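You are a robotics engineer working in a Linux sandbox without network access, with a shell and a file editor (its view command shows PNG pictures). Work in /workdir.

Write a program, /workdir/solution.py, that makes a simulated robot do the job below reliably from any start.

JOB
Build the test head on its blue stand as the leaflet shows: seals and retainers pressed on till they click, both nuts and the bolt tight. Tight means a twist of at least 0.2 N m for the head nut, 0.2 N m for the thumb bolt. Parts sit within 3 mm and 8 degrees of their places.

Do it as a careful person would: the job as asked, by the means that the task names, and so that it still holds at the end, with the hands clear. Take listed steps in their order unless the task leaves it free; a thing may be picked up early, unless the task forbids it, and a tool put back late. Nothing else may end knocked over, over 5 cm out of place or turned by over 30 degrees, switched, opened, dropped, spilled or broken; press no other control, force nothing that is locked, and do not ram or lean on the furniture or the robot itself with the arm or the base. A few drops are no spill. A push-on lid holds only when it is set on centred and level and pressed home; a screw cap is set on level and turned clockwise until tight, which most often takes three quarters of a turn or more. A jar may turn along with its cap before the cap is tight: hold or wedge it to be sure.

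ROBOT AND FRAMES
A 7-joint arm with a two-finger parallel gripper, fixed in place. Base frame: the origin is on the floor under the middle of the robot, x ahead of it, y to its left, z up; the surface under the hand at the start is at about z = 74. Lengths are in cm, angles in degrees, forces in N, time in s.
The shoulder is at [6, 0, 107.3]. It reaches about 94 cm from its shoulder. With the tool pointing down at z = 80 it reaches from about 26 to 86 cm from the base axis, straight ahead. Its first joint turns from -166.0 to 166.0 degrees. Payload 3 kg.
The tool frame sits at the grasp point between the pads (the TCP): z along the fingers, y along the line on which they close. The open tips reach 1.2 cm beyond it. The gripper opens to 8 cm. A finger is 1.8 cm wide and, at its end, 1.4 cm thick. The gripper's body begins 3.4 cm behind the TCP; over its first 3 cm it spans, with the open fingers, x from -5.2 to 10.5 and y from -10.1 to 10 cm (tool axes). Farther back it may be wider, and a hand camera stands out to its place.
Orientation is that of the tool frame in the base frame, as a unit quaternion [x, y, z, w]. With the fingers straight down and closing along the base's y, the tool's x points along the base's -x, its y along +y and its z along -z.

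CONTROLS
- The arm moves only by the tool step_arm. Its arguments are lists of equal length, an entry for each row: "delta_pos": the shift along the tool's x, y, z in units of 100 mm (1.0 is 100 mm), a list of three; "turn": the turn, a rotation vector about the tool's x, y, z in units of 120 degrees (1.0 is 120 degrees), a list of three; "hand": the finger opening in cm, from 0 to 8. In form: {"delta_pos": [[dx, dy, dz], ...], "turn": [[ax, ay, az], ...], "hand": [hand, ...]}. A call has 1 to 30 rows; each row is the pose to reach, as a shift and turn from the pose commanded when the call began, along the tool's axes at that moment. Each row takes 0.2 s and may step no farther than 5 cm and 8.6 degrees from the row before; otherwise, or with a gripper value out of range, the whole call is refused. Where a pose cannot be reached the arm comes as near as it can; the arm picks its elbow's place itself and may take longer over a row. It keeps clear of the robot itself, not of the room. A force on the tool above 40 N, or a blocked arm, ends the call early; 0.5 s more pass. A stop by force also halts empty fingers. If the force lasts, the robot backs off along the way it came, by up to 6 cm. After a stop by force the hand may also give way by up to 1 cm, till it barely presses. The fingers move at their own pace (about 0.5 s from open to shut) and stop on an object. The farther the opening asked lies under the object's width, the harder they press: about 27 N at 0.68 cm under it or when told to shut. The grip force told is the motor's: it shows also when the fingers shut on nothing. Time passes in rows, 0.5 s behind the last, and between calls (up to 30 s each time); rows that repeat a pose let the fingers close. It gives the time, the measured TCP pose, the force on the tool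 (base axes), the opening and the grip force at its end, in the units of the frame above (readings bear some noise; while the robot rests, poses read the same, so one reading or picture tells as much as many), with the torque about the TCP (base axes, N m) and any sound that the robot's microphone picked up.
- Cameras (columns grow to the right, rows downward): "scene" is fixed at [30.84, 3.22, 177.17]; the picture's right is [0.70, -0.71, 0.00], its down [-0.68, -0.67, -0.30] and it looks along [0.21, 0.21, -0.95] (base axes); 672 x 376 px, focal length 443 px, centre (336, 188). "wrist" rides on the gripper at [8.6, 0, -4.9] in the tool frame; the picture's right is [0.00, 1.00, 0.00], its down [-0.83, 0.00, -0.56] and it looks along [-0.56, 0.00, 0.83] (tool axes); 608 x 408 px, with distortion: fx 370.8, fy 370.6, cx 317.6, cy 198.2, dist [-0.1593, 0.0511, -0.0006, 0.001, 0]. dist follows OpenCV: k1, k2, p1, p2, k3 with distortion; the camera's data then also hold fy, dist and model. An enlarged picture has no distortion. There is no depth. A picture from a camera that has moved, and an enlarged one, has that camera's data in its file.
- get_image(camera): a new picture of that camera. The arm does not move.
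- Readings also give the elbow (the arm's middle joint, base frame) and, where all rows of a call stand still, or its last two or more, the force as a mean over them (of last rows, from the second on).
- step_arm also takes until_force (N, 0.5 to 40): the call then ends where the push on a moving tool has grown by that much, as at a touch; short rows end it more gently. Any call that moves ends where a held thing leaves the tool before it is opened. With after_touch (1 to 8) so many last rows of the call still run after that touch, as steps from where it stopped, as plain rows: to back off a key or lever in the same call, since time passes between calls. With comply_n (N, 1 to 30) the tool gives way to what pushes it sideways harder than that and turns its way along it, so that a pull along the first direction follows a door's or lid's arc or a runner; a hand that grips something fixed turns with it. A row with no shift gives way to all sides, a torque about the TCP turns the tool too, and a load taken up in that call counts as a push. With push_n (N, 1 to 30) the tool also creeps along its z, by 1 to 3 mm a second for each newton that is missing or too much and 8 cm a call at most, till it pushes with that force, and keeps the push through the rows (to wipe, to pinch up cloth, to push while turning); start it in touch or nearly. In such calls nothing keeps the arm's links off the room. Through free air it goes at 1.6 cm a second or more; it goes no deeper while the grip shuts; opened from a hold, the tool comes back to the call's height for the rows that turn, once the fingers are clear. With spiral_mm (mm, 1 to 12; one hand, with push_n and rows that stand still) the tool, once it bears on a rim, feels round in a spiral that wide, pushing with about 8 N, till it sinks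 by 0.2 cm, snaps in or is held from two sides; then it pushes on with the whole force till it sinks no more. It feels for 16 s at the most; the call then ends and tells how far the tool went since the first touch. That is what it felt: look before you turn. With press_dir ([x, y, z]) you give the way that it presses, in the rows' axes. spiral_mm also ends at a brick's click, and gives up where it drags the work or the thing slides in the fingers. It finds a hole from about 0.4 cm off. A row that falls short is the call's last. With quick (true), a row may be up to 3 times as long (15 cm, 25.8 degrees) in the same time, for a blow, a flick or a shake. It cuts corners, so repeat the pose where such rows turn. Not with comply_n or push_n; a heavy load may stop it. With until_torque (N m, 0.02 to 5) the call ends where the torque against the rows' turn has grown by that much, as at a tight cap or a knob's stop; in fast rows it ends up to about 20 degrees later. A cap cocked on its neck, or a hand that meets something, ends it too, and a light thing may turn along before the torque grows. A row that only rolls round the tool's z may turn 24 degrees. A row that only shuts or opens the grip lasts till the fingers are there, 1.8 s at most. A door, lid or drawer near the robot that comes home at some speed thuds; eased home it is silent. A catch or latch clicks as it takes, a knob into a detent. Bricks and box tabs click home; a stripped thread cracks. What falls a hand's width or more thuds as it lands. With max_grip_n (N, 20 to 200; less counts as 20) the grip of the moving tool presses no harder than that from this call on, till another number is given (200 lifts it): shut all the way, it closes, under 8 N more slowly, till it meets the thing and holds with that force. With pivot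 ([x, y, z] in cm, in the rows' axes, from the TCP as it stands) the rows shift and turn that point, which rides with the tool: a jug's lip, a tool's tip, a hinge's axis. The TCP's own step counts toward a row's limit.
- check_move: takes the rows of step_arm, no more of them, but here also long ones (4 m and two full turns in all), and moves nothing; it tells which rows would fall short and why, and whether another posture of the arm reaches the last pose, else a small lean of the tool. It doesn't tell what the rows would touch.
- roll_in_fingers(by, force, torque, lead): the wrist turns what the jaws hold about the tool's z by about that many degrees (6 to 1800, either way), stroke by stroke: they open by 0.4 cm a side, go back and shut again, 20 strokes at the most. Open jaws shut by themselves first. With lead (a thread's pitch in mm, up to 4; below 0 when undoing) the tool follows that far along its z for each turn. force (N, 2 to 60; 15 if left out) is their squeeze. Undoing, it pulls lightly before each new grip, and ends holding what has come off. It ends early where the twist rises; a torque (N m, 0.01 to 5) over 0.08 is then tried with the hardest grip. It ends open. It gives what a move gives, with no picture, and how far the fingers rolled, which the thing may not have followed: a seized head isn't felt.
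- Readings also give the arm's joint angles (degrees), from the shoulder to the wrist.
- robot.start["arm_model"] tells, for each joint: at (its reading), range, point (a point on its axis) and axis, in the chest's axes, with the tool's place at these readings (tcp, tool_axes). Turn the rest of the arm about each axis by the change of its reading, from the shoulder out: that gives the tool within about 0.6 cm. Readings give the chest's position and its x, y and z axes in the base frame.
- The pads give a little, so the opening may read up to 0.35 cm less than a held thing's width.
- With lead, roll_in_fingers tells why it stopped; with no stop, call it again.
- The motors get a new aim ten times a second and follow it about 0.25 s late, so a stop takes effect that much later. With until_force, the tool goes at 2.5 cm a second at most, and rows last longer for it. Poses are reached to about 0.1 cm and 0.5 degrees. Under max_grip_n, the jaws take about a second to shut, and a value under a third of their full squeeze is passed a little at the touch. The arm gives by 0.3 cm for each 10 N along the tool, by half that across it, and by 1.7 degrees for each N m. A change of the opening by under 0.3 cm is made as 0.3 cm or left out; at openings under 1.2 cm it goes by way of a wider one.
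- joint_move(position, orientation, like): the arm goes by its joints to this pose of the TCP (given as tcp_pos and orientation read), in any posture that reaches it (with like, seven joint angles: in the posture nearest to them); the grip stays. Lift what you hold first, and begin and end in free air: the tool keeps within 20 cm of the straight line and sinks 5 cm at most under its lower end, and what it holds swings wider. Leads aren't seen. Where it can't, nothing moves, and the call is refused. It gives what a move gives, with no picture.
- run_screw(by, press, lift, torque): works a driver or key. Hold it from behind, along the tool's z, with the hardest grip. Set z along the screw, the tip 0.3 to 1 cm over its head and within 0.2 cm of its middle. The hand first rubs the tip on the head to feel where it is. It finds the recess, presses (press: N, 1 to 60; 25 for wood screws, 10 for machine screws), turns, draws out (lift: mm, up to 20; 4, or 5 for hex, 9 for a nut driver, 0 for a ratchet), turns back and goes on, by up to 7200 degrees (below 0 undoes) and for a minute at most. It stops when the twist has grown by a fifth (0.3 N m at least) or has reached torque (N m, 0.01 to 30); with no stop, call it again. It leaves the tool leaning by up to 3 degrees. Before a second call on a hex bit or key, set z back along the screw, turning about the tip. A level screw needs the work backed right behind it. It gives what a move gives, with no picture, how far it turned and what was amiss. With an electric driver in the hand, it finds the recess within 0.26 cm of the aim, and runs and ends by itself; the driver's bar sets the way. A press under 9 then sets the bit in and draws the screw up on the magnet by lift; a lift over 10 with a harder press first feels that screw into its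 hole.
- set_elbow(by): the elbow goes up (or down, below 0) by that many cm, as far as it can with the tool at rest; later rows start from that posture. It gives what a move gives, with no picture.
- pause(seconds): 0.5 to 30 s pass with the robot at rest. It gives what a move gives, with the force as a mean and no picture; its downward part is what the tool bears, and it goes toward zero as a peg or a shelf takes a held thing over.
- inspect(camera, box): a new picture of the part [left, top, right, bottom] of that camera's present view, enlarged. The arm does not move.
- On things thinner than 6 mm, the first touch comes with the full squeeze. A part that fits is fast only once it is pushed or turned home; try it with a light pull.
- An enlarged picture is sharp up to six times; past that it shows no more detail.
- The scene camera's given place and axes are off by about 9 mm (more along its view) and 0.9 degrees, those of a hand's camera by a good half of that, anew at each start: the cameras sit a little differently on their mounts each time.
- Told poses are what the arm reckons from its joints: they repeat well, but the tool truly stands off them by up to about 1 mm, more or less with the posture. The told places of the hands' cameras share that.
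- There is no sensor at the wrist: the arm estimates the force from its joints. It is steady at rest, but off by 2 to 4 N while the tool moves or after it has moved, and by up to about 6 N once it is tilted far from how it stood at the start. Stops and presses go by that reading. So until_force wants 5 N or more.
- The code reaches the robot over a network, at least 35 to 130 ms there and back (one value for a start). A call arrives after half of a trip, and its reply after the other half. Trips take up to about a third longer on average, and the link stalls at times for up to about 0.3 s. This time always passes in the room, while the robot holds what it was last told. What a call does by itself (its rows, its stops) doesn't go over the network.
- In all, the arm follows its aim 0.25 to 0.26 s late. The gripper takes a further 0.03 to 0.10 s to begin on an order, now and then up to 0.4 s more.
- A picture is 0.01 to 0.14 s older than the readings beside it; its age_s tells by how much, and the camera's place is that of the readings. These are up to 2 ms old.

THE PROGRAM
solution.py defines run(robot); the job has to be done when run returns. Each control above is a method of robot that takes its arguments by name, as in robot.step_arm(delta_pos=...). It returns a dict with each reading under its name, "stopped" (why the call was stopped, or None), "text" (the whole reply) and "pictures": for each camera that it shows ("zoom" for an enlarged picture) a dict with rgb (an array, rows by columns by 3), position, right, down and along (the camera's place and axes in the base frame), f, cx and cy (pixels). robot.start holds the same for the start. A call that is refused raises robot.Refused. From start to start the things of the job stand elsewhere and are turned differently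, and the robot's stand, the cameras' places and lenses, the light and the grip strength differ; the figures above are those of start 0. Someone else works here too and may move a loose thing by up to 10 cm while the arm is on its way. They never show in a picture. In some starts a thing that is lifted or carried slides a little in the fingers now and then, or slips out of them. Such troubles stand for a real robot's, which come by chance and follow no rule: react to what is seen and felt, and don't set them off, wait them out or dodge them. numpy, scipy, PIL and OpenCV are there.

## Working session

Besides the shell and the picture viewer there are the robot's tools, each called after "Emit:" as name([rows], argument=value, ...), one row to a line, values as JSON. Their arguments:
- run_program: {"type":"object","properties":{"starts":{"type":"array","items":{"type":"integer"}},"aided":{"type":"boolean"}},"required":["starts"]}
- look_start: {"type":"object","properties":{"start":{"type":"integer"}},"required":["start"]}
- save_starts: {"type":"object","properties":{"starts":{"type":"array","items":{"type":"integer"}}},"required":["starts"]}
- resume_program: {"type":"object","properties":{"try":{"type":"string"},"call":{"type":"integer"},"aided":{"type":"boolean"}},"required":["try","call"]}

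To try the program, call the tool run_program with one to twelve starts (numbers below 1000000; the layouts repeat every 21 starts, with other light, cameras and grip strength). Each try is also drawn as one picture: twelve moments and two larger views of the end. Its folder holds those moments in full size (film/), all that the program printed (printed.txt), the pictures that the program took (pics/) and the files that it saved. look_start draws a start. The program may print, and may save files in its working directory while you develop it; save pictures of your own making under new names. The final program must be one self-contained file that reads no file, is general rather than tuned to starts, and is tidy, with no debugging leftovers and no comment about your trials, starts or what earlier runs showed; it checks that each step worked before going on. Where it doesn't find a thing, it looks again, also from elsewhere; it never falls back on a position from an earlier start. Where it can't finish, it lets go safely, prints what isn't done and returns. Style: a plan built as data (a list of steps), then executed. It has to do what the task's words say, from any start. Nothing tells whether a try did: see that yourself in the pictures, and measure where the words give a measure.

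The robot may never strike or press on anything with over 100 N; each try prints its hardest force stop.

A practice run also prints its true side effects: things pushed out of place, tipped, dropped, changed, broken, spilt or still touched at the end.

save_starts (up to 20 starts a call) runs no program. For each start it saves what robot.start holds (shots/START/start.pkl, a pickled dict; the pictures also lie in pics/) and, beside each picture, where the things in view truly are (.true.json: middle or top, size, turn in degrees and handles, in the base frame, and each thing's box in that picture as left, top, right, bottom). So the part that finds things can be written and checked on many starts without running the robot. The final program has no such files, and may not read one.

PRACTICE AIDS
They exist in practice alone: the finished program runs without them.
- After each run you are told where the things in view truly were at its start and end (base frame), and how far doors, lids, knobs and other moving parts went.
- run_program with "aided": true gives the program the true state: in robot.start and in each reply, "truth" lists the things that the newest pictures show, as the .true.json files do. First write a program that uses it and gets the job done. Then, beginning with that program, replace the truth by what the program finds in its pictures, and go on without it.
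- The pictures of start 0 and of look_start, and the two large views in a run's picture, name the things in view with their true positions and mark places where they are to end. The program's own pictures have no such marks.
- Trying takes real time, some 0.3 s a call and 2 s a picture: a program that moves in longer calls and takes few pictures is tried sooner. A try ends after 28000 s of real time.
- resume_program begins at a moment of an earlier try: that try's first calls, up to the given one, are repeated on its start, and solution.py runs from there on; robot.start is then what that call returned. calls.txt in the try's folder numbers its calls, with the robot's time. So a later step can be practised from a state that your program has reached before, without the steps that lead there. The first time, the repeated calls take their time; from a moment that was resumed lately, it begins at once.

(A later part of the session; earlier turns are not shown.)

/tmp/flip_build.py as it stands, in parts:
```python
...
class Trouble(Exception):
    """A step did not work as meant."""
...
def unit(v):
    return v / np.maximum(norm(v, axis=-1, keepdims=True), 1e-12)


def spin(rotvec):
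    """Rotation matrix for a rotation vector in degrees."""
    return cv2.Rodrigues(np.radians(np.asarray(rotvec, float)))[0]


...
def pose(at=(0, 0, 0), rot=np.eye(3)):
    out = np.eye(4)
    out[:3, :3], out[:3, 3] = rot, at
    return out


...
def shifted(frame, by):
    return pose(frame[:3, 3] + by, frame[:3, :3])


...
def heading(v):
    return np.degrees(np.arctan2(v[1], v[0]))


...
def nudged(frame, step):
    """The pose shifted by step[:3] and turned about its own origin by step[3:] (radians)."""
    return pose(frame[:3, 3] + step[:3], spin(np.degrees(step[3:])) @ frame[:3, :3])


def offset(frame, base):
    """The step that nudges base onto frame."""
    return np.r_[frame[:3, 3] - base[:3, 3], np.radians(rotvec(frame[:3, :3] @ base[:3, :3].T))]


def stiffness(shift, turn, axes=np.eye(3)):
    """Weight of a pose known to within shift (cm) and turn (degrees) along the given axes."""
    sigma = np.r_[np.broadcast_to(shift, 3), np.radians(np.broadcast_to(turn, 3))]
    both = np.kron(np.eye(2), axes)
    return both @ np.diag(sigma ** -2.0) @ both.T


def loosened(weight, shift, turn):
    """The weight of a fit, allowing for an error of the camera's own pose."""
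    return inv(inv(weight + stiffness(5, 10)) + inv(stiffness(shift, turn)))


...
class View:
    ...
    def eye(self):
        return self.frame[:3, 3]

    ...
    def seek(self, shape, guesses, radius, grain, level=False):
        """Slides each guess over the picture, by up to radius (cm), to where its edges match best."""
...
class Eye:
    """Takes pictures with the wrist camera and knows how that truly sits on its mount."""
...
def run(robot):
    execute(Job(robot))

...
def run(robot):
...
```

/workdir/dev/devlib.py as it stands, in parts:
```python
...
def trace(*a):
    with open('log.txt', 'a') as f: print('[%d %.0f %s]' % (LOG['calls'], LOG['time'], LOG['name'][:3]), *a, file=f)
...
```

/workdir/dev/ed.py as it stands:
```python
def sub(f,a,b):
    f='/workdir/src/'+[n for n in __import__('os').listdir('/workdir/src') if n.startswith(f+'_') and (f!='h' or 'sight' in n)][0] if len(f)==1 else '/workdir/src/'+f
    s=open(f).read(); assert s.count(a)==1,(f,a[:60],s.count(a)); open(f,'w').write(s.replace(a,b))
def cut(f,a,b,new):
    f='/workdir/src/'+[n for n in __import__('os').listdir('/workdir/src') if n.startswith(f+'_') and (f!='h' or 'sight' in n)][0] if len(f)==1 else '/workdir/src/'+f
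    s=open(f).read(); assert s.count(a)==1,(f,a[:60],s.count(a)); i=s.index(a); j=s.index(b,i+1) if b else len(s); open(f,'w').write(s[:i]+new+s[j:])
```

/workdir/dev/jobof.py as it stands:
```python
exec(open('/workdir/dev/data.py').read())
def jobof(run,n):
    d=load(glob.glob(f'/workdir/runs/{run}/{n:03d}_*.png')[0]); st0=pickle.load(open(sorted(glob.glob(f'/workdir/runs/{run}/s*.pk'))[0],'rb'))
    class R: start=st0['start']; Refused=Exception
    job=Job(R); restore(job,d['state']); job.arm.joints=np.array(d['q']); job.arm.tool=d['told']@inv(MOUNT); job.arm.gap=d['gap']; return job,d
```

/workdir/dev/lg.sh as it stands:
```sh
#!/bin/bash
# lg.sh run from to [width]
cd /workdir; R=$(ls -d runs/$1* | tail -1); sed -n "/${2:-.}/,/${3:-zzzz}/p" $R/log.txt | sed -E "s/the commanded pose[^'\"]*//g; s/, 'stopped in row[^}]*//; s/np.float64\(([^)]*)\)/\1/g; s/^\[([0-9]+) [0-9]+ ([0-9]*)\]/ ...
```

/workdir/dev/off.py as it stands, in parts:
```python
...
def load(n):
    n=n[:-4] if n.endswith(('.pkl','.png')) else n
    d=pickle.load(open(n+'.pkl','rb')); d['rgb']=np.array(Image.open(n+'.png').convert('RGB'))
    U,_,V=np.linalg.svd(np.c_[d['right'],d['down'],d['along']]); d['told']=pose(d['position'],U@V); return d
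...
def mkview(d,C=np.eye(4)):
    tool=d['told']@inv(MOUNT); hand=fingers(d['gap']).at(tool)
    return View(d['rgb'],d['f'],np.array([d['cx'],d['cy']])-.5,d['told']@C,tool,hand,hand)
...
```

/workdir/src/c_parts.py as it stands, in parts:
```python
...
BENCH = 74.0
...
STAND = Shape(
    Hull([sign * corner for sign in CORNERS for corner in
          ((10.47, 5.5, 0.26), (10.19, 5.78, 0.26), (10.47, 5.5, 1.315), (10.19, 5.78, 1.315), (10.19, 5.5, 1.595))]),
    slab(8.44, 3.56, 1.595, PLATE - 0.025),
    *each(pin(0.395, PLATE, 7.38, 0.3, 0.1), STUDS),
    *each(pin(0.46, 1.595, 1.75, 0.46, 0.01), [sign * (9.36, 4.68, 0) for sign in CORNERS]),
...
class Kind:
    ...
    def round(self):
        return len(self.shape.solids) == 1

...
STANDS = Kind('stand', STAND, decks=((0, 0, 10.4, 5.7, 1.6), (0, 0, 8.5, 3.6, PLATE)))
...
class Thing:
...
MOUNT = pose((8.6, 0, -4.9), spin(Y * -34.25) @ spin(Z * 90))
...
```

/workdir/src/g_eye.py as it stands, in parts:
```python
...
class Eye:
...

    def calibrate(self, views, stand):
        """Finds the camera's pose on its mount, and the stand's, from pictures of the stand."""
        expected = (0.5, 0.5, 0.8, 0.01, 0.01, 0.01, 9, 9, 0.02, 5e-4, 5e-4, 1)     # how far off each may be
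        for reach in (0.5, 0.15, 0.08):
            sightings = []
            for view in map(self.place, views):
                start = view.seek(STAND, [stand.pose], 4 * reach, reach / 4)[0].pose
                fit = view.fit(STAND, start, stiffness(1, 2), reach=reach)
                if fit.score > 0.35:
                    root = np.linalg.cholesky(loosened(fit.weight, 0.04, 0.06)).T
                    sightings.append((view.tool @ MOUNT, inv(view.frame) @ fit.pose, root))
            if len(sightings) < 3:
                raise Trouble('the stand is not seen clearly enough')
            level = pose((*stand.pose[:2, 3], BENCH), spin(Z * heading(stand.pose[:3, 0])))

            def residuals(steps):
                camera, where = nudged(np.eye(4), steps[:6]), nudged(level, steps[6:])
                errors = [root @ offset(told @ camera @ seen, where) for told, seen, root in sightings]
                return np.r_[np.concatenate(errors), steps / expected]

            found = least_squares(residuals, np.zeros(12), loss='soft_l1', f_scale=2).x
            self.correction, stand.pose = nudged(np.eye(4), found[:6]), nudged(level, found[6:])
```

View /tmp/a.png

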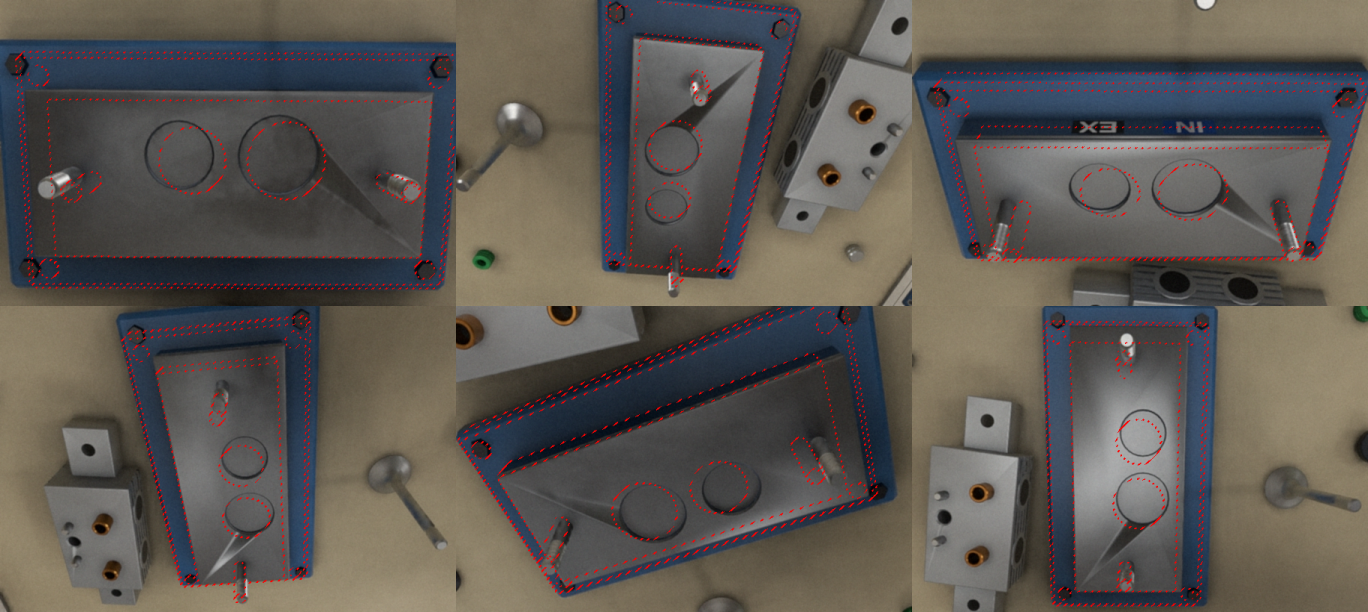

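```bash
cd /workdir; python3 - <<'EOF'
exec(open('/workdir/dev/ed.py').read())
cut('g', "    def calibrate(self, views, stand):", None, '''    def sighting(self, view, stand, doubt):
        """The best fit of the stand within so many cm of its known place, nearer or farther as well."""
        depths = np.arange(-doubt, doubt + 0.01, 0.3)
        guesses = [shifted(stand.pose, unit(stand.middle - view.eye) * depth) for depth in depths]
        starts = view.seek(STAND, guesses, doubt + 0.2, max(0.04, doubt / 20))[:3]
        fits = [view.fit(STAND, start.pose, stiffness(1, 2), reach=reach)
                for start in starts for reach in {0.1, max(0.1, doubt / 6)}]
        return max(fits, key=lambda fit: fit.score)

    def calibrate(self, views, stand):
        """Finds the camera's pose on its mount, and the stand's, from pictures of the stand."""
        expected = (0.5, 0.5, 0.8, 0.01, 0.01, 0.01, 9, 9, 0.02, 5e-4, 5e-4, 1)     # how far off each may be
        for doubt in (2.4, 0.9, 0):
            sightings = []
            for view in map(self.place, views):
                fit = self.sighting(view, stand, doubt)
                if fit.score > 0.5:
                    root = np.linalg.cholesky(loosened(fit.weight, 0.04, 0.06)).T
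                    sightings.append((view.tool @ MOUNT, inv(view.frame) @ fit.pose, root))
            if len(sightings) < 3:
                raise Trouble('the stand is not seen clearly enough')
            level = pose((*stand.pose[:2, 3], BENCH), spin(Z * heading(stand.pose[:3, 0])))

            def residuals(steps):
                camera, where = nudged(np.eye(4), steps[:6]), nudged(level, steps[6:])
                errors = [root @ offset(told @ camera @ seen, where) for told, seen, root in sightings]
                return np.r_[np.concatenate(errors), steps / expected]

            found = least_squares(residuals, np.zeros(12), loss='soft_l1', f_scale=2).x
            self.correction, stand.pose = nudged(np.eye(4), found[:6]), nudged(level, found[6:])
        scores = [view.fit(STAND, stand.pose, stiffness(0.02, 0.02), reach=0.05).score for view in map(self.place, views)]
        trace('calibrated', np.round(scores, 2), found[:3], np.degrees(found[3:6]))
        if np.median(scores) < 0.5:
            raise Trouble('the pictures of the stand do not agree')
''')
EOF
cat > dev/t8.py <<'EOF'
# calibration on all recorded runs, also with extra error of the told camera pose
exec(open('/workdir/dev/jobof.py').read())
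def work(run):
    global trace
    fs=sorted(glob.glob(f'{run}/00[0-9]_*.png')+glob.glob(f'{run}/01[0-9]_*.png')); ds=[load(f) for f in fs]
    i=[k for k,d in enumerate(ds) if len(d['state']['things'])>=2][0]; out=run[-11:]; rng=np.random.default_rng(len(fs)+int(run[-1]))
    got=[]; trace=lambda *a: got.append(a); Cs=[]
    for k in range(3):
        E=nudged(np.eye(4),np.r_[rng.normal(0,.5,3)*(1,1,1.5),rng.normal(0,.009,3)]*(k>0))
        e=Eye.__new__(Eye); e.correction=np.eye(4); views=[mkview(d,np.eye(4)) for d in ds[i:i+6]]
        for v in views: v.tool=v.tool@MOUNT@E@inv(MOUNT)
        S=Thing(STANDS,shifted(ds[i]['state']['things'][0][1],np.r_[rng.normal(0,.5,2),0]*(k>0))); t0=time.time()
        try: e.calibrate(views,S); Cs.append(E@e.correction); out+=' | %.2f %.2f d%.2f'%(min(got[-1][1]),np.median(got[-1][1]),norm((Cs[-1]-(Cs[0] if k else ds[i+6]['state']['C']))[:3,3]))
        except Trouble as t: out+=' | FAIL %s'%offset(E,np.eye(4))[:3]
    return out+' %.0fs'%(time.time()-t0)
if __name__=='__main__':
    runs=sorted(r for p in sys.argv[1:] for r in glob.glob('/workdir/runs/'+p+'*'))
    with Pool(2) as P: print('\n'.join(P.map(work,runs,1)))
EOF
OMP_NUM_THREADS=1 timeout 570 python3 dev/t8.py 045 040 041
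```

```text
040_start43 | 0.72 0.77 d0.00 | 0.72 0.77 d0.05 | 0.72 0.77 d0.01 5s
040_start45 | 0.76 0.79 d0.00 | 0.76 0.79 d0.00 | 0.76 0.79 d0.01 5s
040_start48 | 0.77 0.79 d0.00 | 0.77 0.79 d0.03 | 0.77 0.79 d0.04 4s
040_start50 | 0.73 0.77 d0.00 | 0.73 0.78 d0.03 | 0.72 0.78 d0.05 4s
040_start52 | 0.78 0.81 d0.00 | 0.78 0.81 d0.02 | 0.78 0.81 d0.04 5s
040_start54 | 0.68 0.72 d0.00 | 0.68 0.72 d0.01 | 0.68 0.72 d0.02 5s
040_start55 | 0.75 0.78 d0.00 | 0.75 0.78 d0.00 | 0.75 0.78 d0.01 5s
040_start56 | 0.76 0.79 d0.00 | 0.76 0.79 d0.01 | 0.76 0.79 d0.02 4s
040_start57 | 0.78 0.80 d0.00 | 0.78 0.80 d0.01 | 0.78 0.80 d0.00 4s
040_start59 | 0.75 0.79 d0.00 | 0.75 0.79 d0.01 | 0.75 0.79 d0.00 4s
040_start60 | 0.78 0.79 d0.00 | 0.78 0.79 d0.02 | 0.78 0.79 d0.05 4s
040_start61 | 0.73 0.75 d0.00 | 0.73 0.75 d0.01 | 0.73 0.75 d0.01 4s
041_start64 | 0.75 0.76 d0.00 | 0.75 0.76 d0.02 | 0.75 0.76 d0.02 4s
041_start66 | 0.75 0.80 d0.00 | 0.75 0.80 d0.01 | 0.75 0.80 d0.02 4s
041_start71 | 0.70 0.72 d0.00 | 0.70 0.72 d0.01 | 0.70 0.72 d0.02 4s
041_start76 | 0.73 0.76 d0.00 | 0.73 0.76 d0.01 | 0.73 0.76 d0.02 4s
041_start80 | 0.74 0.77 d0.00 | 0.74 0.77 d0.02 | 0.74 0.77 d0.04 5s
041_start81 | 0.76 0.78 d0.00 | 0.76 0.78 d0.01 | 0.76 0.78 d0.01 5s
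045_start63 | 0.74 0.79 d0.00 | 0.74 0.79 d0.04 | 0.74 0.79 d0.01 4s
045_start65 | 0.73 0.76 d0.00 | 0.73 0.77 d0.00 | 0.73 0.76 d0.02 4s
045_start67 | 0.74 0.76 d0.00 | 0.74 0.76 d0.02 | 0.74 0.76 d0.01 4s
045_start68 | 0.76 0.78 d0.00 | 0.76 0.78 d0.03 | 0.76 0.77 d0.04 4s
045_start70 | 0.75 0.77 d0.00 | 0.75 0.77 d0.03 | 0.75 0.77 d0.07 5s
045_start72 | 0.67 0.75 d1.47 | 0.67 0.75 d0.01 | 0.67 0.75 d0.02 5s
045_start73 | 0.75 0.77 d1.38 | 0.75 0.77 d0.03 | 0.75 0.77 d0.01 5s
045_start74 | 0.76 0.79 d0.00 | 0.77 0.79 d0.01 | 0.76 0.79 d0.01 5s
045_start79 | 0.75 0.77 d0.00 | 0.75 0.77 d0.01 | 0.75 0.77 d0.01 5s
045_start82 | 0.77 0.79 d0.00 | 0.77 0.79 d0.02 | 0.77 0.79 d0.03 5s
045_start85 | 0.74 0.79 d0.00 | 0.74 0.79 d0.01 | 0.74 0.79 d0.01 5s
045_start87 | 0.74 0.78 d0.17 | 0.74 0.78 d0.02 | 0.74 0.78 d0.00 5s
```

```bash
cd /workdir; cat > /tmp/s.py <<'EOF'
import glob,re,os
for run in sorted(glob.glob('/workdir/runs/039_*')+glob.glob('/workdir/runs/040_*')+glob.glob('/workdir/runs/045_*')):
    L=open(run+'/log.txt').read().split('\n'); calls=open(run+'/calls.txt').read().split('\n')
    for i,l in enumerate(L):
        if 'TROUBLE it slipped' in l:
            g=[m for m in L[:i] if ' gripped ' in m][-1]; c0,t0=map(int,g[1:].split()[:2]); c1,t1=map(int,l[1:].split()[:2])
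            ts=[float(calls[c-1].split()[1]) for c in range(c0,c1+1)]
            nxt=[m for m in L[i:] if ' measure ' in m][:1]
            st=[m for m in L[:i] if ' at grasp ' in m][-1].split('tilt')[1]
            print(run[-11:],l.split()[2][:3],' '.join(g.split('gripped')[1].split('[')[0].split()[-2:]),'tilt',st,'calls',c1-c0,[round(t-ts[0],1) for t in ts[1:]],[re.sub(r'.*lean','lean',n)[:9]+n[-5:] for n in nxt])
EOF
python3 /tmp/s.py; dev/lg.sh 045_start68 "===== put rocker carrier 0" "no rocker" 150 | head -12
```

```text
039_start21 061 head 5.61 tilt  0 None calls 1 [1.5] ['lean 0 | 1] t0']
/039_start9 133 retainer 2.36 tilt  0 None calls 2 [1.4, 4.1] ['lean 0 an 0 ']
040_start43 055 valve 0.62 tilt  0 None calls 2 [1.4, 3.3] ['lean 0 | 1] t0']
040_start50 049 valve 0.62 tilt  0 None calls 2 [1.8, 2.6] ['lean 114 ] t98']
040_start50 097 head 5.59 tilt  0 None calls 1 [1.5] ['lean 0 | 2] t0']
040_start52 079 nut 2.46 tilt  0 None calls 2 [1.4, 2.9] ['lean 180  180 ']
040_start61 049 bolt 2.48 tilt  12 12 calls 1 [1.3] ['lean 90 n 90 ']
045_start65 083 nut 2.4 tilt  0 None calls 2 [1.3, 4.3] ['lean 0 | 3] t0']
045_start67 065 head 5.6 tilt  0 None calls 1 [1.8] ['lean 0 | 2] t0']
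045_start67 135 spring 2.27 tilt  0 None calls 2 [1.6, 3.0] ['lean 1 | 2] t0']
045_start67 181 cap 1.15 tilt  12 48 calls 2 [1.6, 6.5] ['lean 91 |] t90']
045_start68 135 spring 2.37 tilt  0 None calls 2 [1.4, 4.1] ['lean 92 |] t90']
045_start68 151 spring 2.3 tilt  0 None calls 2 [1.4, 3.1] ['lean 0 | 5] t0']
045_start68 195 carrier 1.98 tilt  0 None calls 2 [1.4, 3.1] []
045_start70 124 spring 2.34 tilt  0 None calls 1 [1.5] ['lean 1 | 1] t0']
045_start70 156 cap 1.21 tilt  0 None calls 2 [1.3, 3.6] ['lean 0 | 4] t0']
045_start70 175 carrier 1.99 tilt  0 None calls 2 [1.4, 5.5] ['lean 81 |] t81']
045_start82 128 spring 2.35 tilt  48 -36 calls 2 [1.5, 5.8] ['lean 80 |] t90']
045_start85 081 nut 2.48 tilt  0 None calls 2 [1.4, 3.6] ['lean 0 | 4] t0']
045_start85 089 nut 2.48 tilt  0 None calls 2 [1.4, 4.4] ['lean 0 | 4] t0']
045_start85 143 retainer 2.37 tilt  0 None calls 2 [1.3, 3.7] ['lean 0 | 1] t0']
045_start87 057 valve 0.6 tilt  0 None calls 1 [1.3] ['lean 0 | 1] t0']
045_start87 094 nut 2.49 tilt  0 None calls 2 [1.4, 2.2] ['lean 0 | 6] t0']
590 192 ===== put rocker carrier 0
593 194 measure rocker carrier .59 [.08 .07 .01] lean 0 | err [-.02 .11 .06] t0
595 195 measure rocker carrier .55 [. -.03 -.04] lean 0 | err [-.01 .07 .02] t0
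597 195 at grasp [-.03 .05 -.05] [-.3 1. 1.1] tilt 0 None
598 195 gripped rocker carrier 1.98 [.2 1.8 1.4]
600 195 >> step_arm {'stopped': 'row 4: the held thing left the tool'}
600 195 TROUBLE it slipped in the fingers
601 195 >> step_arm {'heard': 'thud, thud'}
604 196 drift .62 [.04 .04 -.06]
604 196 on axis lash cap .80 .78 [-.05 -. .03] lean .9 | err [-.03 .15 -.03] t0
606 197 drift .62 [.02 .03 .]
606 197 on axis lash cap .80 .77 [-.05 .01 -.] lean 1.3 | err [-.07 .07 .] t0
```

View /workdir/runs/045_start68/film.png

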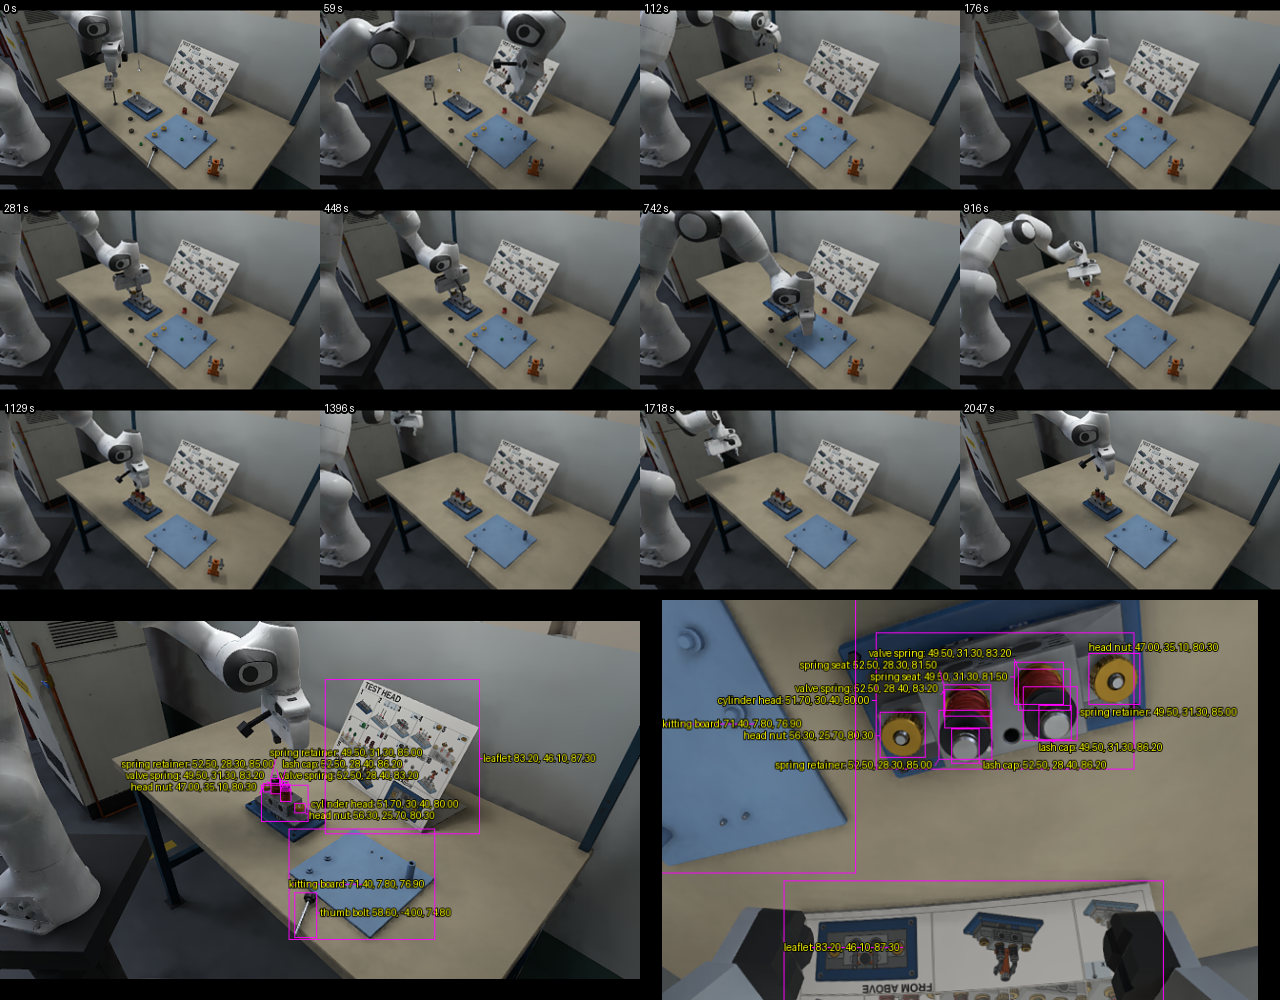

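```bash
cd /workdir; dev/lg.sh 045_start67 "===== put exhaust lash cap 0" "no lash" 130 | grep -v 'board\|drift\|tell' | head -24; dev/lg.sh 045_start67 "===== tighten exhaust nut 0" "SAVED" 130 | head -14; dev/lg.sh 045_start85 . zzz 150 | grep -B6 -A3 'limit at 40'
```

```text
566 178 ===== put exhaust lash cap 0
569 180 measure lash cap .58 [.07 .11 .] lean 91 | err [-.15 -.05 .07] t90
571 181 measure lash cap .47 [.04 -.04 -.] lean 91 | err [-.11 -.09 .07] t90
573 181 at grasp [-.02 -.07 -.] [1.1 -1.2 1.4] tilt 12 48
574 181 gripped lash cap 1.15 [1.4 -1.2 1.5]
576 181 >> step_arm {'stopped': 'row 21: the held thing left the tool', 'heard': 'thud'}
576 181 TROUBLE it slipped in the fingers
580 182 on axis lash cap .79 .83 [-.07 -. .02] lean .8 | err [-.09 -.03 -.02] t0
580 182 ===== put exhaust lash cap 1
587 187 measure lash cap .57 [-.01 .07 .] lean 91 | err [-.08 -. .08] t90
589 189 blocker None
592 191 measure lash cap .55 [.02 -.04 -.02] lean 91 | err [-.06 -.03 .06] t90
592 191 blocker None
596 193 measure lash cap .54 [.01 .02 .01] lean 90 | err [-.05 -.01 .07] t90
599 196 blocker None
602 198 measure lash cap .57 [.03 . .02] lean 91 | err [-.02 -.01 .08] t90
604 200 blocker None
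695 248 measure lash cap .58 [-.06 .02 -.] lean 91 | err [-.09 . .08] t90
695 248 blocker None
698 250 measure lash cap .55 [.04 -.04 -.01] lean 90 | err [-.04 -.03 .08] t90
699 251 blocker None
702 253 measure lash cap .55 [.02 .02 -.01] lean 90 | err [-.02 -.01 .08] t90
704 255 blocker None
708 257 measure lash cap .54 [-.02 -.01 .01] lean 90 | err [-.04 -.02 .08] t90
241 094 ===== tighten exhaust nut 0
244 095 drift .57 [.05 .03 -.01]
247 096 height .54
247 096 screw .740 [.2 . -.7] | err [-.11 -.09 -.03] t0
254 097 height .48
254 097 screw .540 [1.4 .7 .1] | err [-.11 -.09 -.03] t0
261 098 height .40
261 098 TROUBLE the head nut is not seen between the fingers
265 099 drift .63 [-.09 .02 .08]
265 099 on axis head nut .71 .72 [.04 .05 .36] lean .8 | err [-.16 -.05 .07] t0
265 099 ===== tighten exhaust nut 1
267 100 drift .50 [-. . -.04]
270 101 height .71
270 101 screw .356 [.1 .4 .4] | err [-.07 -.08 -.01] t0
602 185 at grasp [-.06 . -.05] [-1.9 -.7 -1.2] tilt 42 None
603 185 gripped thumb bolt 2.46 [-1.9 -.8 -1.3]
607 186 bolt .59 [.04 -.03 -.03]
608 187 bolt .77 [-.04 -.01 -.07]
608 187 swung [.01 -.57 -.01] 
610 188 drift .64 [.02 .08 .03]
612 188 >> step_arm {'stopped': 'row 30: the force on the tool passed its limit at 40 N (the readings are from after the stop)'}
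612 188 down [.01 -.03 .83] [-3. -.1 -1.]
615 189 drift .66 [. .12 .02]
615 189 on axis thumb bolt .68 .45 [-. -. .69] lean .2 
```

```bash
cd /workdir && ls && wc -l src/*.py && cat src/e_arm.py src/f_scene.py
```

```text
dev
pics
runs
shots
solution.py
src
start0
    17 src/a_head.py
   229 src/b_geom.py
   212 src/c_parts.py
   213 src/d_view.py
   131 src/e_arm.py
   193 src/f_scene.py
    80 src/g_eye.py
   178 src/h_parts_finding.py
   404 src/h_sight.py
   226 src/i_grasps.py
   405 src/j_job.py
    69 src/k_plan.py
  2357 total


# ---------------------------------------------------------------- the arm

DOWN = np.diag([-1.0, 1.0, -1.0])   # fingers down, the camera on the side of -x
OPEN = 8.0
FOREARM = np.array([(0, 0), (0, 5), (0, 9.5), (-8, 8), (-16, 5), (-24, 0)])    # from the wrist, along axes 5 and 6
FOREARM_RADIUS = 6.8        # balls of this size round those points cover the forearm


def upright(yaw, tilt=0.0):
    """Tool axes that close level; a tilt above 0 raises the camera."""
    return spin(Z * yaw) @ spin(Y * tilt) @ DOWN


class Chain:
    """The arm's joints: where they put the tool, and which angles reach a pose."""

    def __init__(self, start):
        model, chest = start['arm_model'], np.array(start['chest position'])
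        self.zero, self.axes = np.array(model['at']), unit(np.array(model['axis']))
        self.points = np.array(model['point']) + chest
        self.tool = pose(np.array(model['tcp']) + chest, true_axes(np.array(model['tool_axes']).T))
        self.low, self.high = np.array(model['range']).T + np.array([[4], [-4]])

    def forward(self, joints):
        """For each row of angles: the tool's pose, and a point and the direction of each axis."""
        frames = np.tile(np.eye(4), (len(joints), 1, 1))
        points, axes = [], []
        for point, axis, turn in zip(self.points, self.axes, (joints - self.zero).T):
            points.append(frames[:, :3, :3] @ point + frames[:, :3, 3])
            axes.append(frames[:, :3, :3] @ axis)
            link = np.tile(np.eye(4), (len(joints), 1, 1))
            link[:, :3, :3] = Rotation.from_rotvec(np.outer(turn, axis), degrees=True).as_matrix()
            link[:, :3, 3] = point - link[:, :3, :3] @ point
            frames = frames @ link
        return frames @ self.tool, np.stack(points, 1), np.stack(axes, 1)

    def forearm(self, joints):
        _, points, axes = self.forward(joints)
        return points[:, 5, None] + FOREARM @ axes[:, 4:6]

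    def solve(self, tools):
        """Angles that reach these poses with the elbow up, and how far each posture is from a limit."""
        tools = np.asarray(tools)
        wrists = tools[:, :3, 3] - 20 * tools[:, :3, 2]
        joints = np.tile([0.0, 20, 0, 110, 0, 50, 0], (len(tools), 1))
        joints[:, 0] = np.degrees(np.arctan2(wrists[:, 1], wrists[:, 0]))
        yaws = np.degrees(np.arctan2(tools[:, 1, 1], tools[:, 0, 1])) - 90
        joints[:, 6] = wrap(joints[:, 0] - yaws + 45) - 45
        for count in range(24):
            reached, points, axes = self.forward(joints)
            turn = Rotation.from_matrix(tools[:, :3, :3] @ reached[:, :3, :3].transpose(0, 2, 1))
            error = np.c_[(tools - reached)[:, :3, 3] / 30, turn.as_rotvec()]
            if abs(error).max() < 1e-4:
                break
            slope = np.concatenate([np.cross(axes, reached[:, None, :3, 3] - points) / 30, axes], 2)
            slope[:, 2] = 0
            step = np.linalg.solve(slope @ slope.transpose(0, 2, 1) + 1e-3 * np.eye(7), slope @ error[..., None])
            step = np.degrees(step[..., 0])
            joints += step * np.minimum(1, 25 / (abs(step).max(1, keepdims=True) + 1e-9))
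            joints[:, 6] = wrap(joints[:, 6] + 45) - 45
            joints[:, :6] = np.clip(joints[:, :6], self.low[:6] - 1, self.high[:6] + 1)
        room = np.minimum(joints - self.low, self.high - joints)
        room[:, 3] = np.minimum(room[:, 3], joints[:, 3] - 33)      # the arm is stretched out at 27
        room[:, 4] = np.maximum(joints[:, 5] - 12, 6 - abs(joints[:, 4]))   # a straight wrist can't lean sideways
        return joints, np.where(abs(error).max(1) < 1e-3, room.min(1), -1)


class Arm:
    """Moves the tool along rows of poses and keeps the latest readings."""

    def __init__(self, robot):
        self.robot, self.chain = robot, Chain(robot.start)
        self.opening = OPEN
        self.holding = None     # the gap at which the fingers took what they carry
        self.clicks = []        # what was heard, and where: True for a click home, False for a pop
        self.note(robot.start)

    def note(self, reply):
        self.tool = pose(reply['tcp_pos'], Rotation.from_quat(reply['orientation']).as_matrix())
        self.joints, self.gap = np.array(reply['joint angles']), reply['finger_gap']
        self.force, self.moment = np.array(reply['wrist_force']), np.array(reply['moment'])
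        self.clicks += [('pop' not in sound, self.tool[:2, 3]) for sound in str(reply.get('heard')).split(',')
                        if any(word in sound for word in ('snap', 'click', 'pop'))]
        if self.holding and self.gap < self.holding - min(0.6, self.holding / 2):
            self.holding = None
            raise Slip('it slipped in the fingers')
        return reply

    def rows(self, steps, openings=None, **options):
        """One call of rows, each a pose in the axes of the tool as it is aimed now."""
        openings = np.broadcast_to(self.opening if openings is None else openings, len(steps))
        self.opening = float(np.clip(openings[-1], 0, OPEN))
        return self.note(self.robot.step_arm(
            delta_pos=[(step[:3, 3] / 10).tolist() for step in steps],
            turn=[(rotvec(step[:3, :3]) / 120).tolist() for step in steps],
            hand=np.clip(openings, 0, OPEN).tolist(), **options))

    def follow(self, waypoints, pace=4.5, **options):
        """Goes through the waypoints by at most pace (cm) a row; the reply tells of a stop."""
        track = [self.tool]
        for point in waypoints:
            last = track[-1]
            turn = norm(rotvec(point[:3, :3] @ last[:3, :3].T))
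            count = int(max(norm(point[:3, 3] - last[:3, 3]) / pace, turn / 7.5)) + 1
            track += [between(last, point, (k + 1) / count) for k in range(count)]
        aim, track = track[0], track[1:]
        while track:
            count = 1
            while count < min(30, len(track)) and norm(rotvec(track[count][:3, :3] @ aim[:3, :3].T)) < 150:
                count += 1
            reply = self.rows([inv(aim) @ point for point in track[:count]], **options)
            aim, track = track[count - 1], track[count:]
            if reply['stopped'] or norm(aim[:3, 3] - self.tool[:3, 3]) > 1.5:
                break
        return reply

    def grip(self, opening, **options):
        """Sets the fingers, with the tool at rest."""
        return self.rows([np.eye(4)], opening, **options)

    def take_posture(self, tool):
        """Brings the elbow back up over the arm, with the tool at this pose."""
        joints, room = self.chain.solve([tool])
        if room[0] >= 0:
            try:
                self.note(self.robot.joint_move(position=tool[:3, 3].tolist(), like=joints[0].tolist(),
                                                orientation=Rotation.from_matrix(tool[:3, :3]).as_quat().tolist()))
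            except self.robot.Refused:
                pass


# ---------------------------------------------------------------- what stands where, and ways round it

class Scene:
    """The things on the bench, as far as they are known."""
    HALF = 120

    def __init__(self):
        self.things = []
        self.stand = self.board = self.leaflet = None
        self.hues = []          # the colours of the bench and of the board
        self.bare = np.zeros((2 * self.HALF,) * 2, bool)    # the square centimetres where bench has been seen
        self.footings = []      # points at which things have been seen to stand

    def add(self, kind, frame, loose=True):
        self.things.append(Thing(kind, frame, loose))
        return self.things[-1]

    def remove(self, thing):
        self.things = [other for other in self.things if other is not thing]

    def loose(self, kind=None):
        return [thing for thing in self.things if thing.loose and kind in (None, thing.kind)]

    def assembly(self):
        """The stand and the parts that are built in."""
        return [thing for thing in self.things if not thing.loose and thing not in (self.board, self.leaflet)]

    def merit(self, part):
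        """A part's merit, lessened if all of its kind are known to be elsewhere."""
        others = sum(other.kind is part.kind and other.score > part.score - 0.1
                     and norm(other.middle - part.middle) > max(1.5, 0.6 * part.kind.size) for other in self.loose())
        built = sum(other.kind is part.kind for other in self.assembly())
        return part.merit - 0.2 * (others + built >= part.kind.count)

    def floor(self, points):
        """The height of the level surface under each point."""
        height = np.full(points.shape[:-1], BENCH)
        for thing in self.things:
            if thing.kind.decks and not thing.loose:
                x, y, _ = np.moveaxis(apply(inv(thing.pose), points), -1, 0)
                for mid_x, mid_y, half_x, half_y, top in thing.kind.decks:
                    height[(abs(x - mid_x) < half_x) & (abs(y - mid_y) < half_y)] = thing.pose[2, 3] + top
        return height

    def meeting(self, eye, point):
        """Where the line from the eye through the point comes down to just over the floor."""
        line = point + np.outer(np.arange(BENCH + 9, BENCH, -0.1) - point[2], (eye - point) / (eye - point)[2])
        return line[np.argmax(line[:, 2] < self.floor(line) + 0.55)]

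    def cells(self, points):
        """Indices of the square centimetres under these points."""
        return tuple(np.clip(points[:, :2].round() + self.HALF, 0, 2 * self.HALF - 1).astype(int).T)

    def solid(self):
        """The square centimetres that must be bench, as they lie between things that stood on it."""
        rim = cv2.convexHull(np.array(self.cells(np.array(self.footings))[::-1], np.int32).T.copy())
        return cv2.fillConvexPoly(np.zeros(self.bare.shape, np.uint8), rim, 1)

    def spots(self, near, radius):
        """Free places on the bench that the arm reaches with ease, each with a cost; the best first."""
        free = cv2.morphologyEx(self.bare.astype(np.uint8), cv2.MORPH_CLOSE, disc(1))
        for thing in self.things:
            free[self.cells(thing.skin)] = 0
        room = cv2.distanceTransform(free, cv2.DIST_L2, 5)
        doubt = cv2.distanceTransform(1 - cv2.erode(self.solid(), disc(radius / 2)), cv2.DIST_L2, 5)
        points = np.argwhere((room > radius + 2) & (doubt < 20)) - self.HALF
        points = np.c_[points, np.full(len(points), BENCH)]
        costs = (norm(points - near, axis=1) / 40 + np.maximum(0, radius + 8 - room[self.cells(points)]) / 3
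                 + np.maximum(0, abs(norm(points[:, :2], axis=1) - 56) - 9) / 4 + doubt[self.cells(points)] / 5)
        found = []
        while len(points) and len(found) < 8:
            found.append((points[costs.argmin()], costs.min()))
            apart = norm(points - found[-1][0], axis=1) > 5
            points, costs = points[apart], costs[apart]
        return found

    def keeps_off(self, forearms):
        """Which of these places of the forearm touch neither the bench nor anything on it."""
        points = np.concatenate([thing.skin[::5] for thing in self.things] + [-Z[None] * 100])
        distances = KDTree(points).query(forearms, distance_upper_bound=2 * FOREARM_RADIUS)[0]
        return np.minimum(distances, forearms[..., 2] - BENCH).min(1) > FOREARM_RADIUS

    def screen(self, eye, point, radius, *skipped):
        """The things that may hide some of what lies within radius of the point."""
        way, found = unit(eye - point), Shape()
        for thing in self.things:
            if thing not in skipped:
                skin = thing.skin - point
                ahead = skin @ way
                if (norm(skin - np.outer(ahead, way), axis=1)[ahead > -radius] < radius + 0.5).any():
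                    found += thing.shape
        return found


class Obstacles:
    """Tells how far the hand keeps from a set of things and from the bench."""
    FAR = 2.5

    def __init__(self, scene, *skipped, floor=True, aim=None):
        self.floor = scene.floor if floor else lambda points: 0
        special = {aim: (0, 0.2), scene.leaflet: (0.4, 0.4)}
        found = [(thing.skin, special.get(thing, (0.1, 0.55) if thing.loose else (0, 0)))
                 for thing in scene.things if thing not in skipped]
        if scene.board in scene.things:
            found.append((apply(scene.board.pose, BOARD_PEGS.skin()), (0.12, 0.12)))
        self.skins, self.margins = zip(*found, (-Z[None] * 100, (0, 0)))    # margins: for the fingers, for the body
        self.lows = np.array([skin.min(0) for skin in self.skins]) - self.FAR - 1
        self.highs = np.array([skin.max(0) for skin in self.skins]) + self.FAR + 1

    def clearance(self, hand, tool):
        """The least distance of a shape of hulls, riding on the tool, from anything; FAR at most."""
        placed = hand.at(tool).solids
        corners = [apply(frame, solid.corners) for solid, frame in placed]
        every = np.concatenate(corners)
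        least = min(self.FAR, (every[:, 2] - self.floor(every)).min())
        for (solid, frame), box in zip(placed, corners):
            low, high, body = box.min(0), box.max(0), int(solid.corners[:, 2].max() < -3)
            for index in np.flatnonzero(((high > self.lows) & (low < self.highs)).all(1)):
                skin, margin = self.skins[index], self.margins[index][body]
                reach = max(least, 0) + margin
                near = skin[((skin > low - reach) & (skin < high + reach)).all(1)]
                if len(near):
                    least = min(least, solid.distances(apply(inv(frame), near)).min() - margin)
        return least

    def along(self, hand, waypoints, enough=0.0):
        """The least clearance on the way through the waypoints; gives up once it is below enough."""
        least = self.clearance(hand, waypoints[0])
        for a, b in zip(waypoints, waypoints[1:]):
            length = norm(b[:3, 3] - a[:3, 3]) + norm(rotvec(b[:3, :3] @ a[:3, :3].T)) / 5
            count = int(length / 1.2) + 1
            for k in range(count):
                if least < enough:
                    return least
                least = min(least, self.clearance(hand, between(a, b, (k + 1) / count)))
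        return least


class Mover:
    """Takes the hand, and what it holds, round the things of the scene."""

    def __init__(self, arm, scene):
        self.arm, self.scene = arm, scene

    def route(self, goal, hand, obstacles):
        """Waypoints up, across and down to the goal, no higher than is needed; or None."""
        arm, start = self.arm, self.arm.tool
        needed = [min(0.6, obstacles.clearance(hand, end) - 0.12) for end in (start, goal)]
        lower, upper = sorted((start[2, 3], goal[2, 3]))
        levels = np.r_[lower, lower + 3:upper:4, upper + np.array([0, 2, 4, 7, 10, 14, 20, 27])]
        heights = [(max(start[2, 3], level), max(goal[2, 3], level)) for level in levels]
        for first, last in heights:
            ends = [shifted(start, Z * (first - start[2, 3])), shifted(goal, Z * (last - goal[2, 3]))]
            joints, room = arm.chain.solve(ends)
            if room[1] < 0:
                continue
            joints[0, 6] = arm.joints[6] + wrap(joints[0, 6] - arm.joints[6])
            shares = np.linspace(0, 1, int(abs(joints[1] - joints[0]).max() / 12) + 2)
            postures = joints[0] + np.outer(shares, joints[1] - joints[0])
            if not self.scene.keeps_off(arm.chain.forearm(postures[1:])).all():
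                continue
            across = arm.chain.forward(postures)[0]
            errors = np.c_[1 - shares, shares] @ [offset(ends[0], across[0]), offset(ends[1], across[-1])]
            across = list(map(nudged, across, errors))
            free = min(1.2, *[max(0.6, obstacles.clearance(hand, end)) - 0.12 for end in (start, goal)])
            free = free if (first, last) == heights[0] else 1.2
            if (obstacles.along(hand, across, free) >= free
                    and obstacles.along(hand, [start, ends[0]], needed[0]) >= needed[0]
                    and obstacles.along(hand, [ends[1], goal], needed[1]) >= needed[1]):
                return across
        return None

    def go(self, goal, load=None, opening=None):
        """Brings the tool to the goal; load is the thing in the fingers, with its pose in tool axes."""
        arm = self.arm
        opening = arm.opening if opening is None else opening
        hand = BODY + fingers(arm.gap)
        if load:
            hand += Shape((load.kind.shape.wrapping(), load.pose))
        elif abs(opening - arm.gap) > 0.2:
            hand += fingers(opening)
        obstacles = Obstacles(self.scene, load)
        found = self.route(goal, hand, obstacles)
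        if not found:
            raise Trouble('there is no free way for the hand')
        arm.opening = opening
        stopped = arm.follow(found + [goal])['stopped']
        if abs(arm.joints[2]) > 20 and not (stopped or load) and obstacles.clearance(hand, goal) > 2:
            arm.take_posture(goal)
        if stopped or norm(arm.tool[:3, 3] - goal[:3, 3]) > 1:
            raise Trouble(f'the hand did not get through ({stopped})')
```

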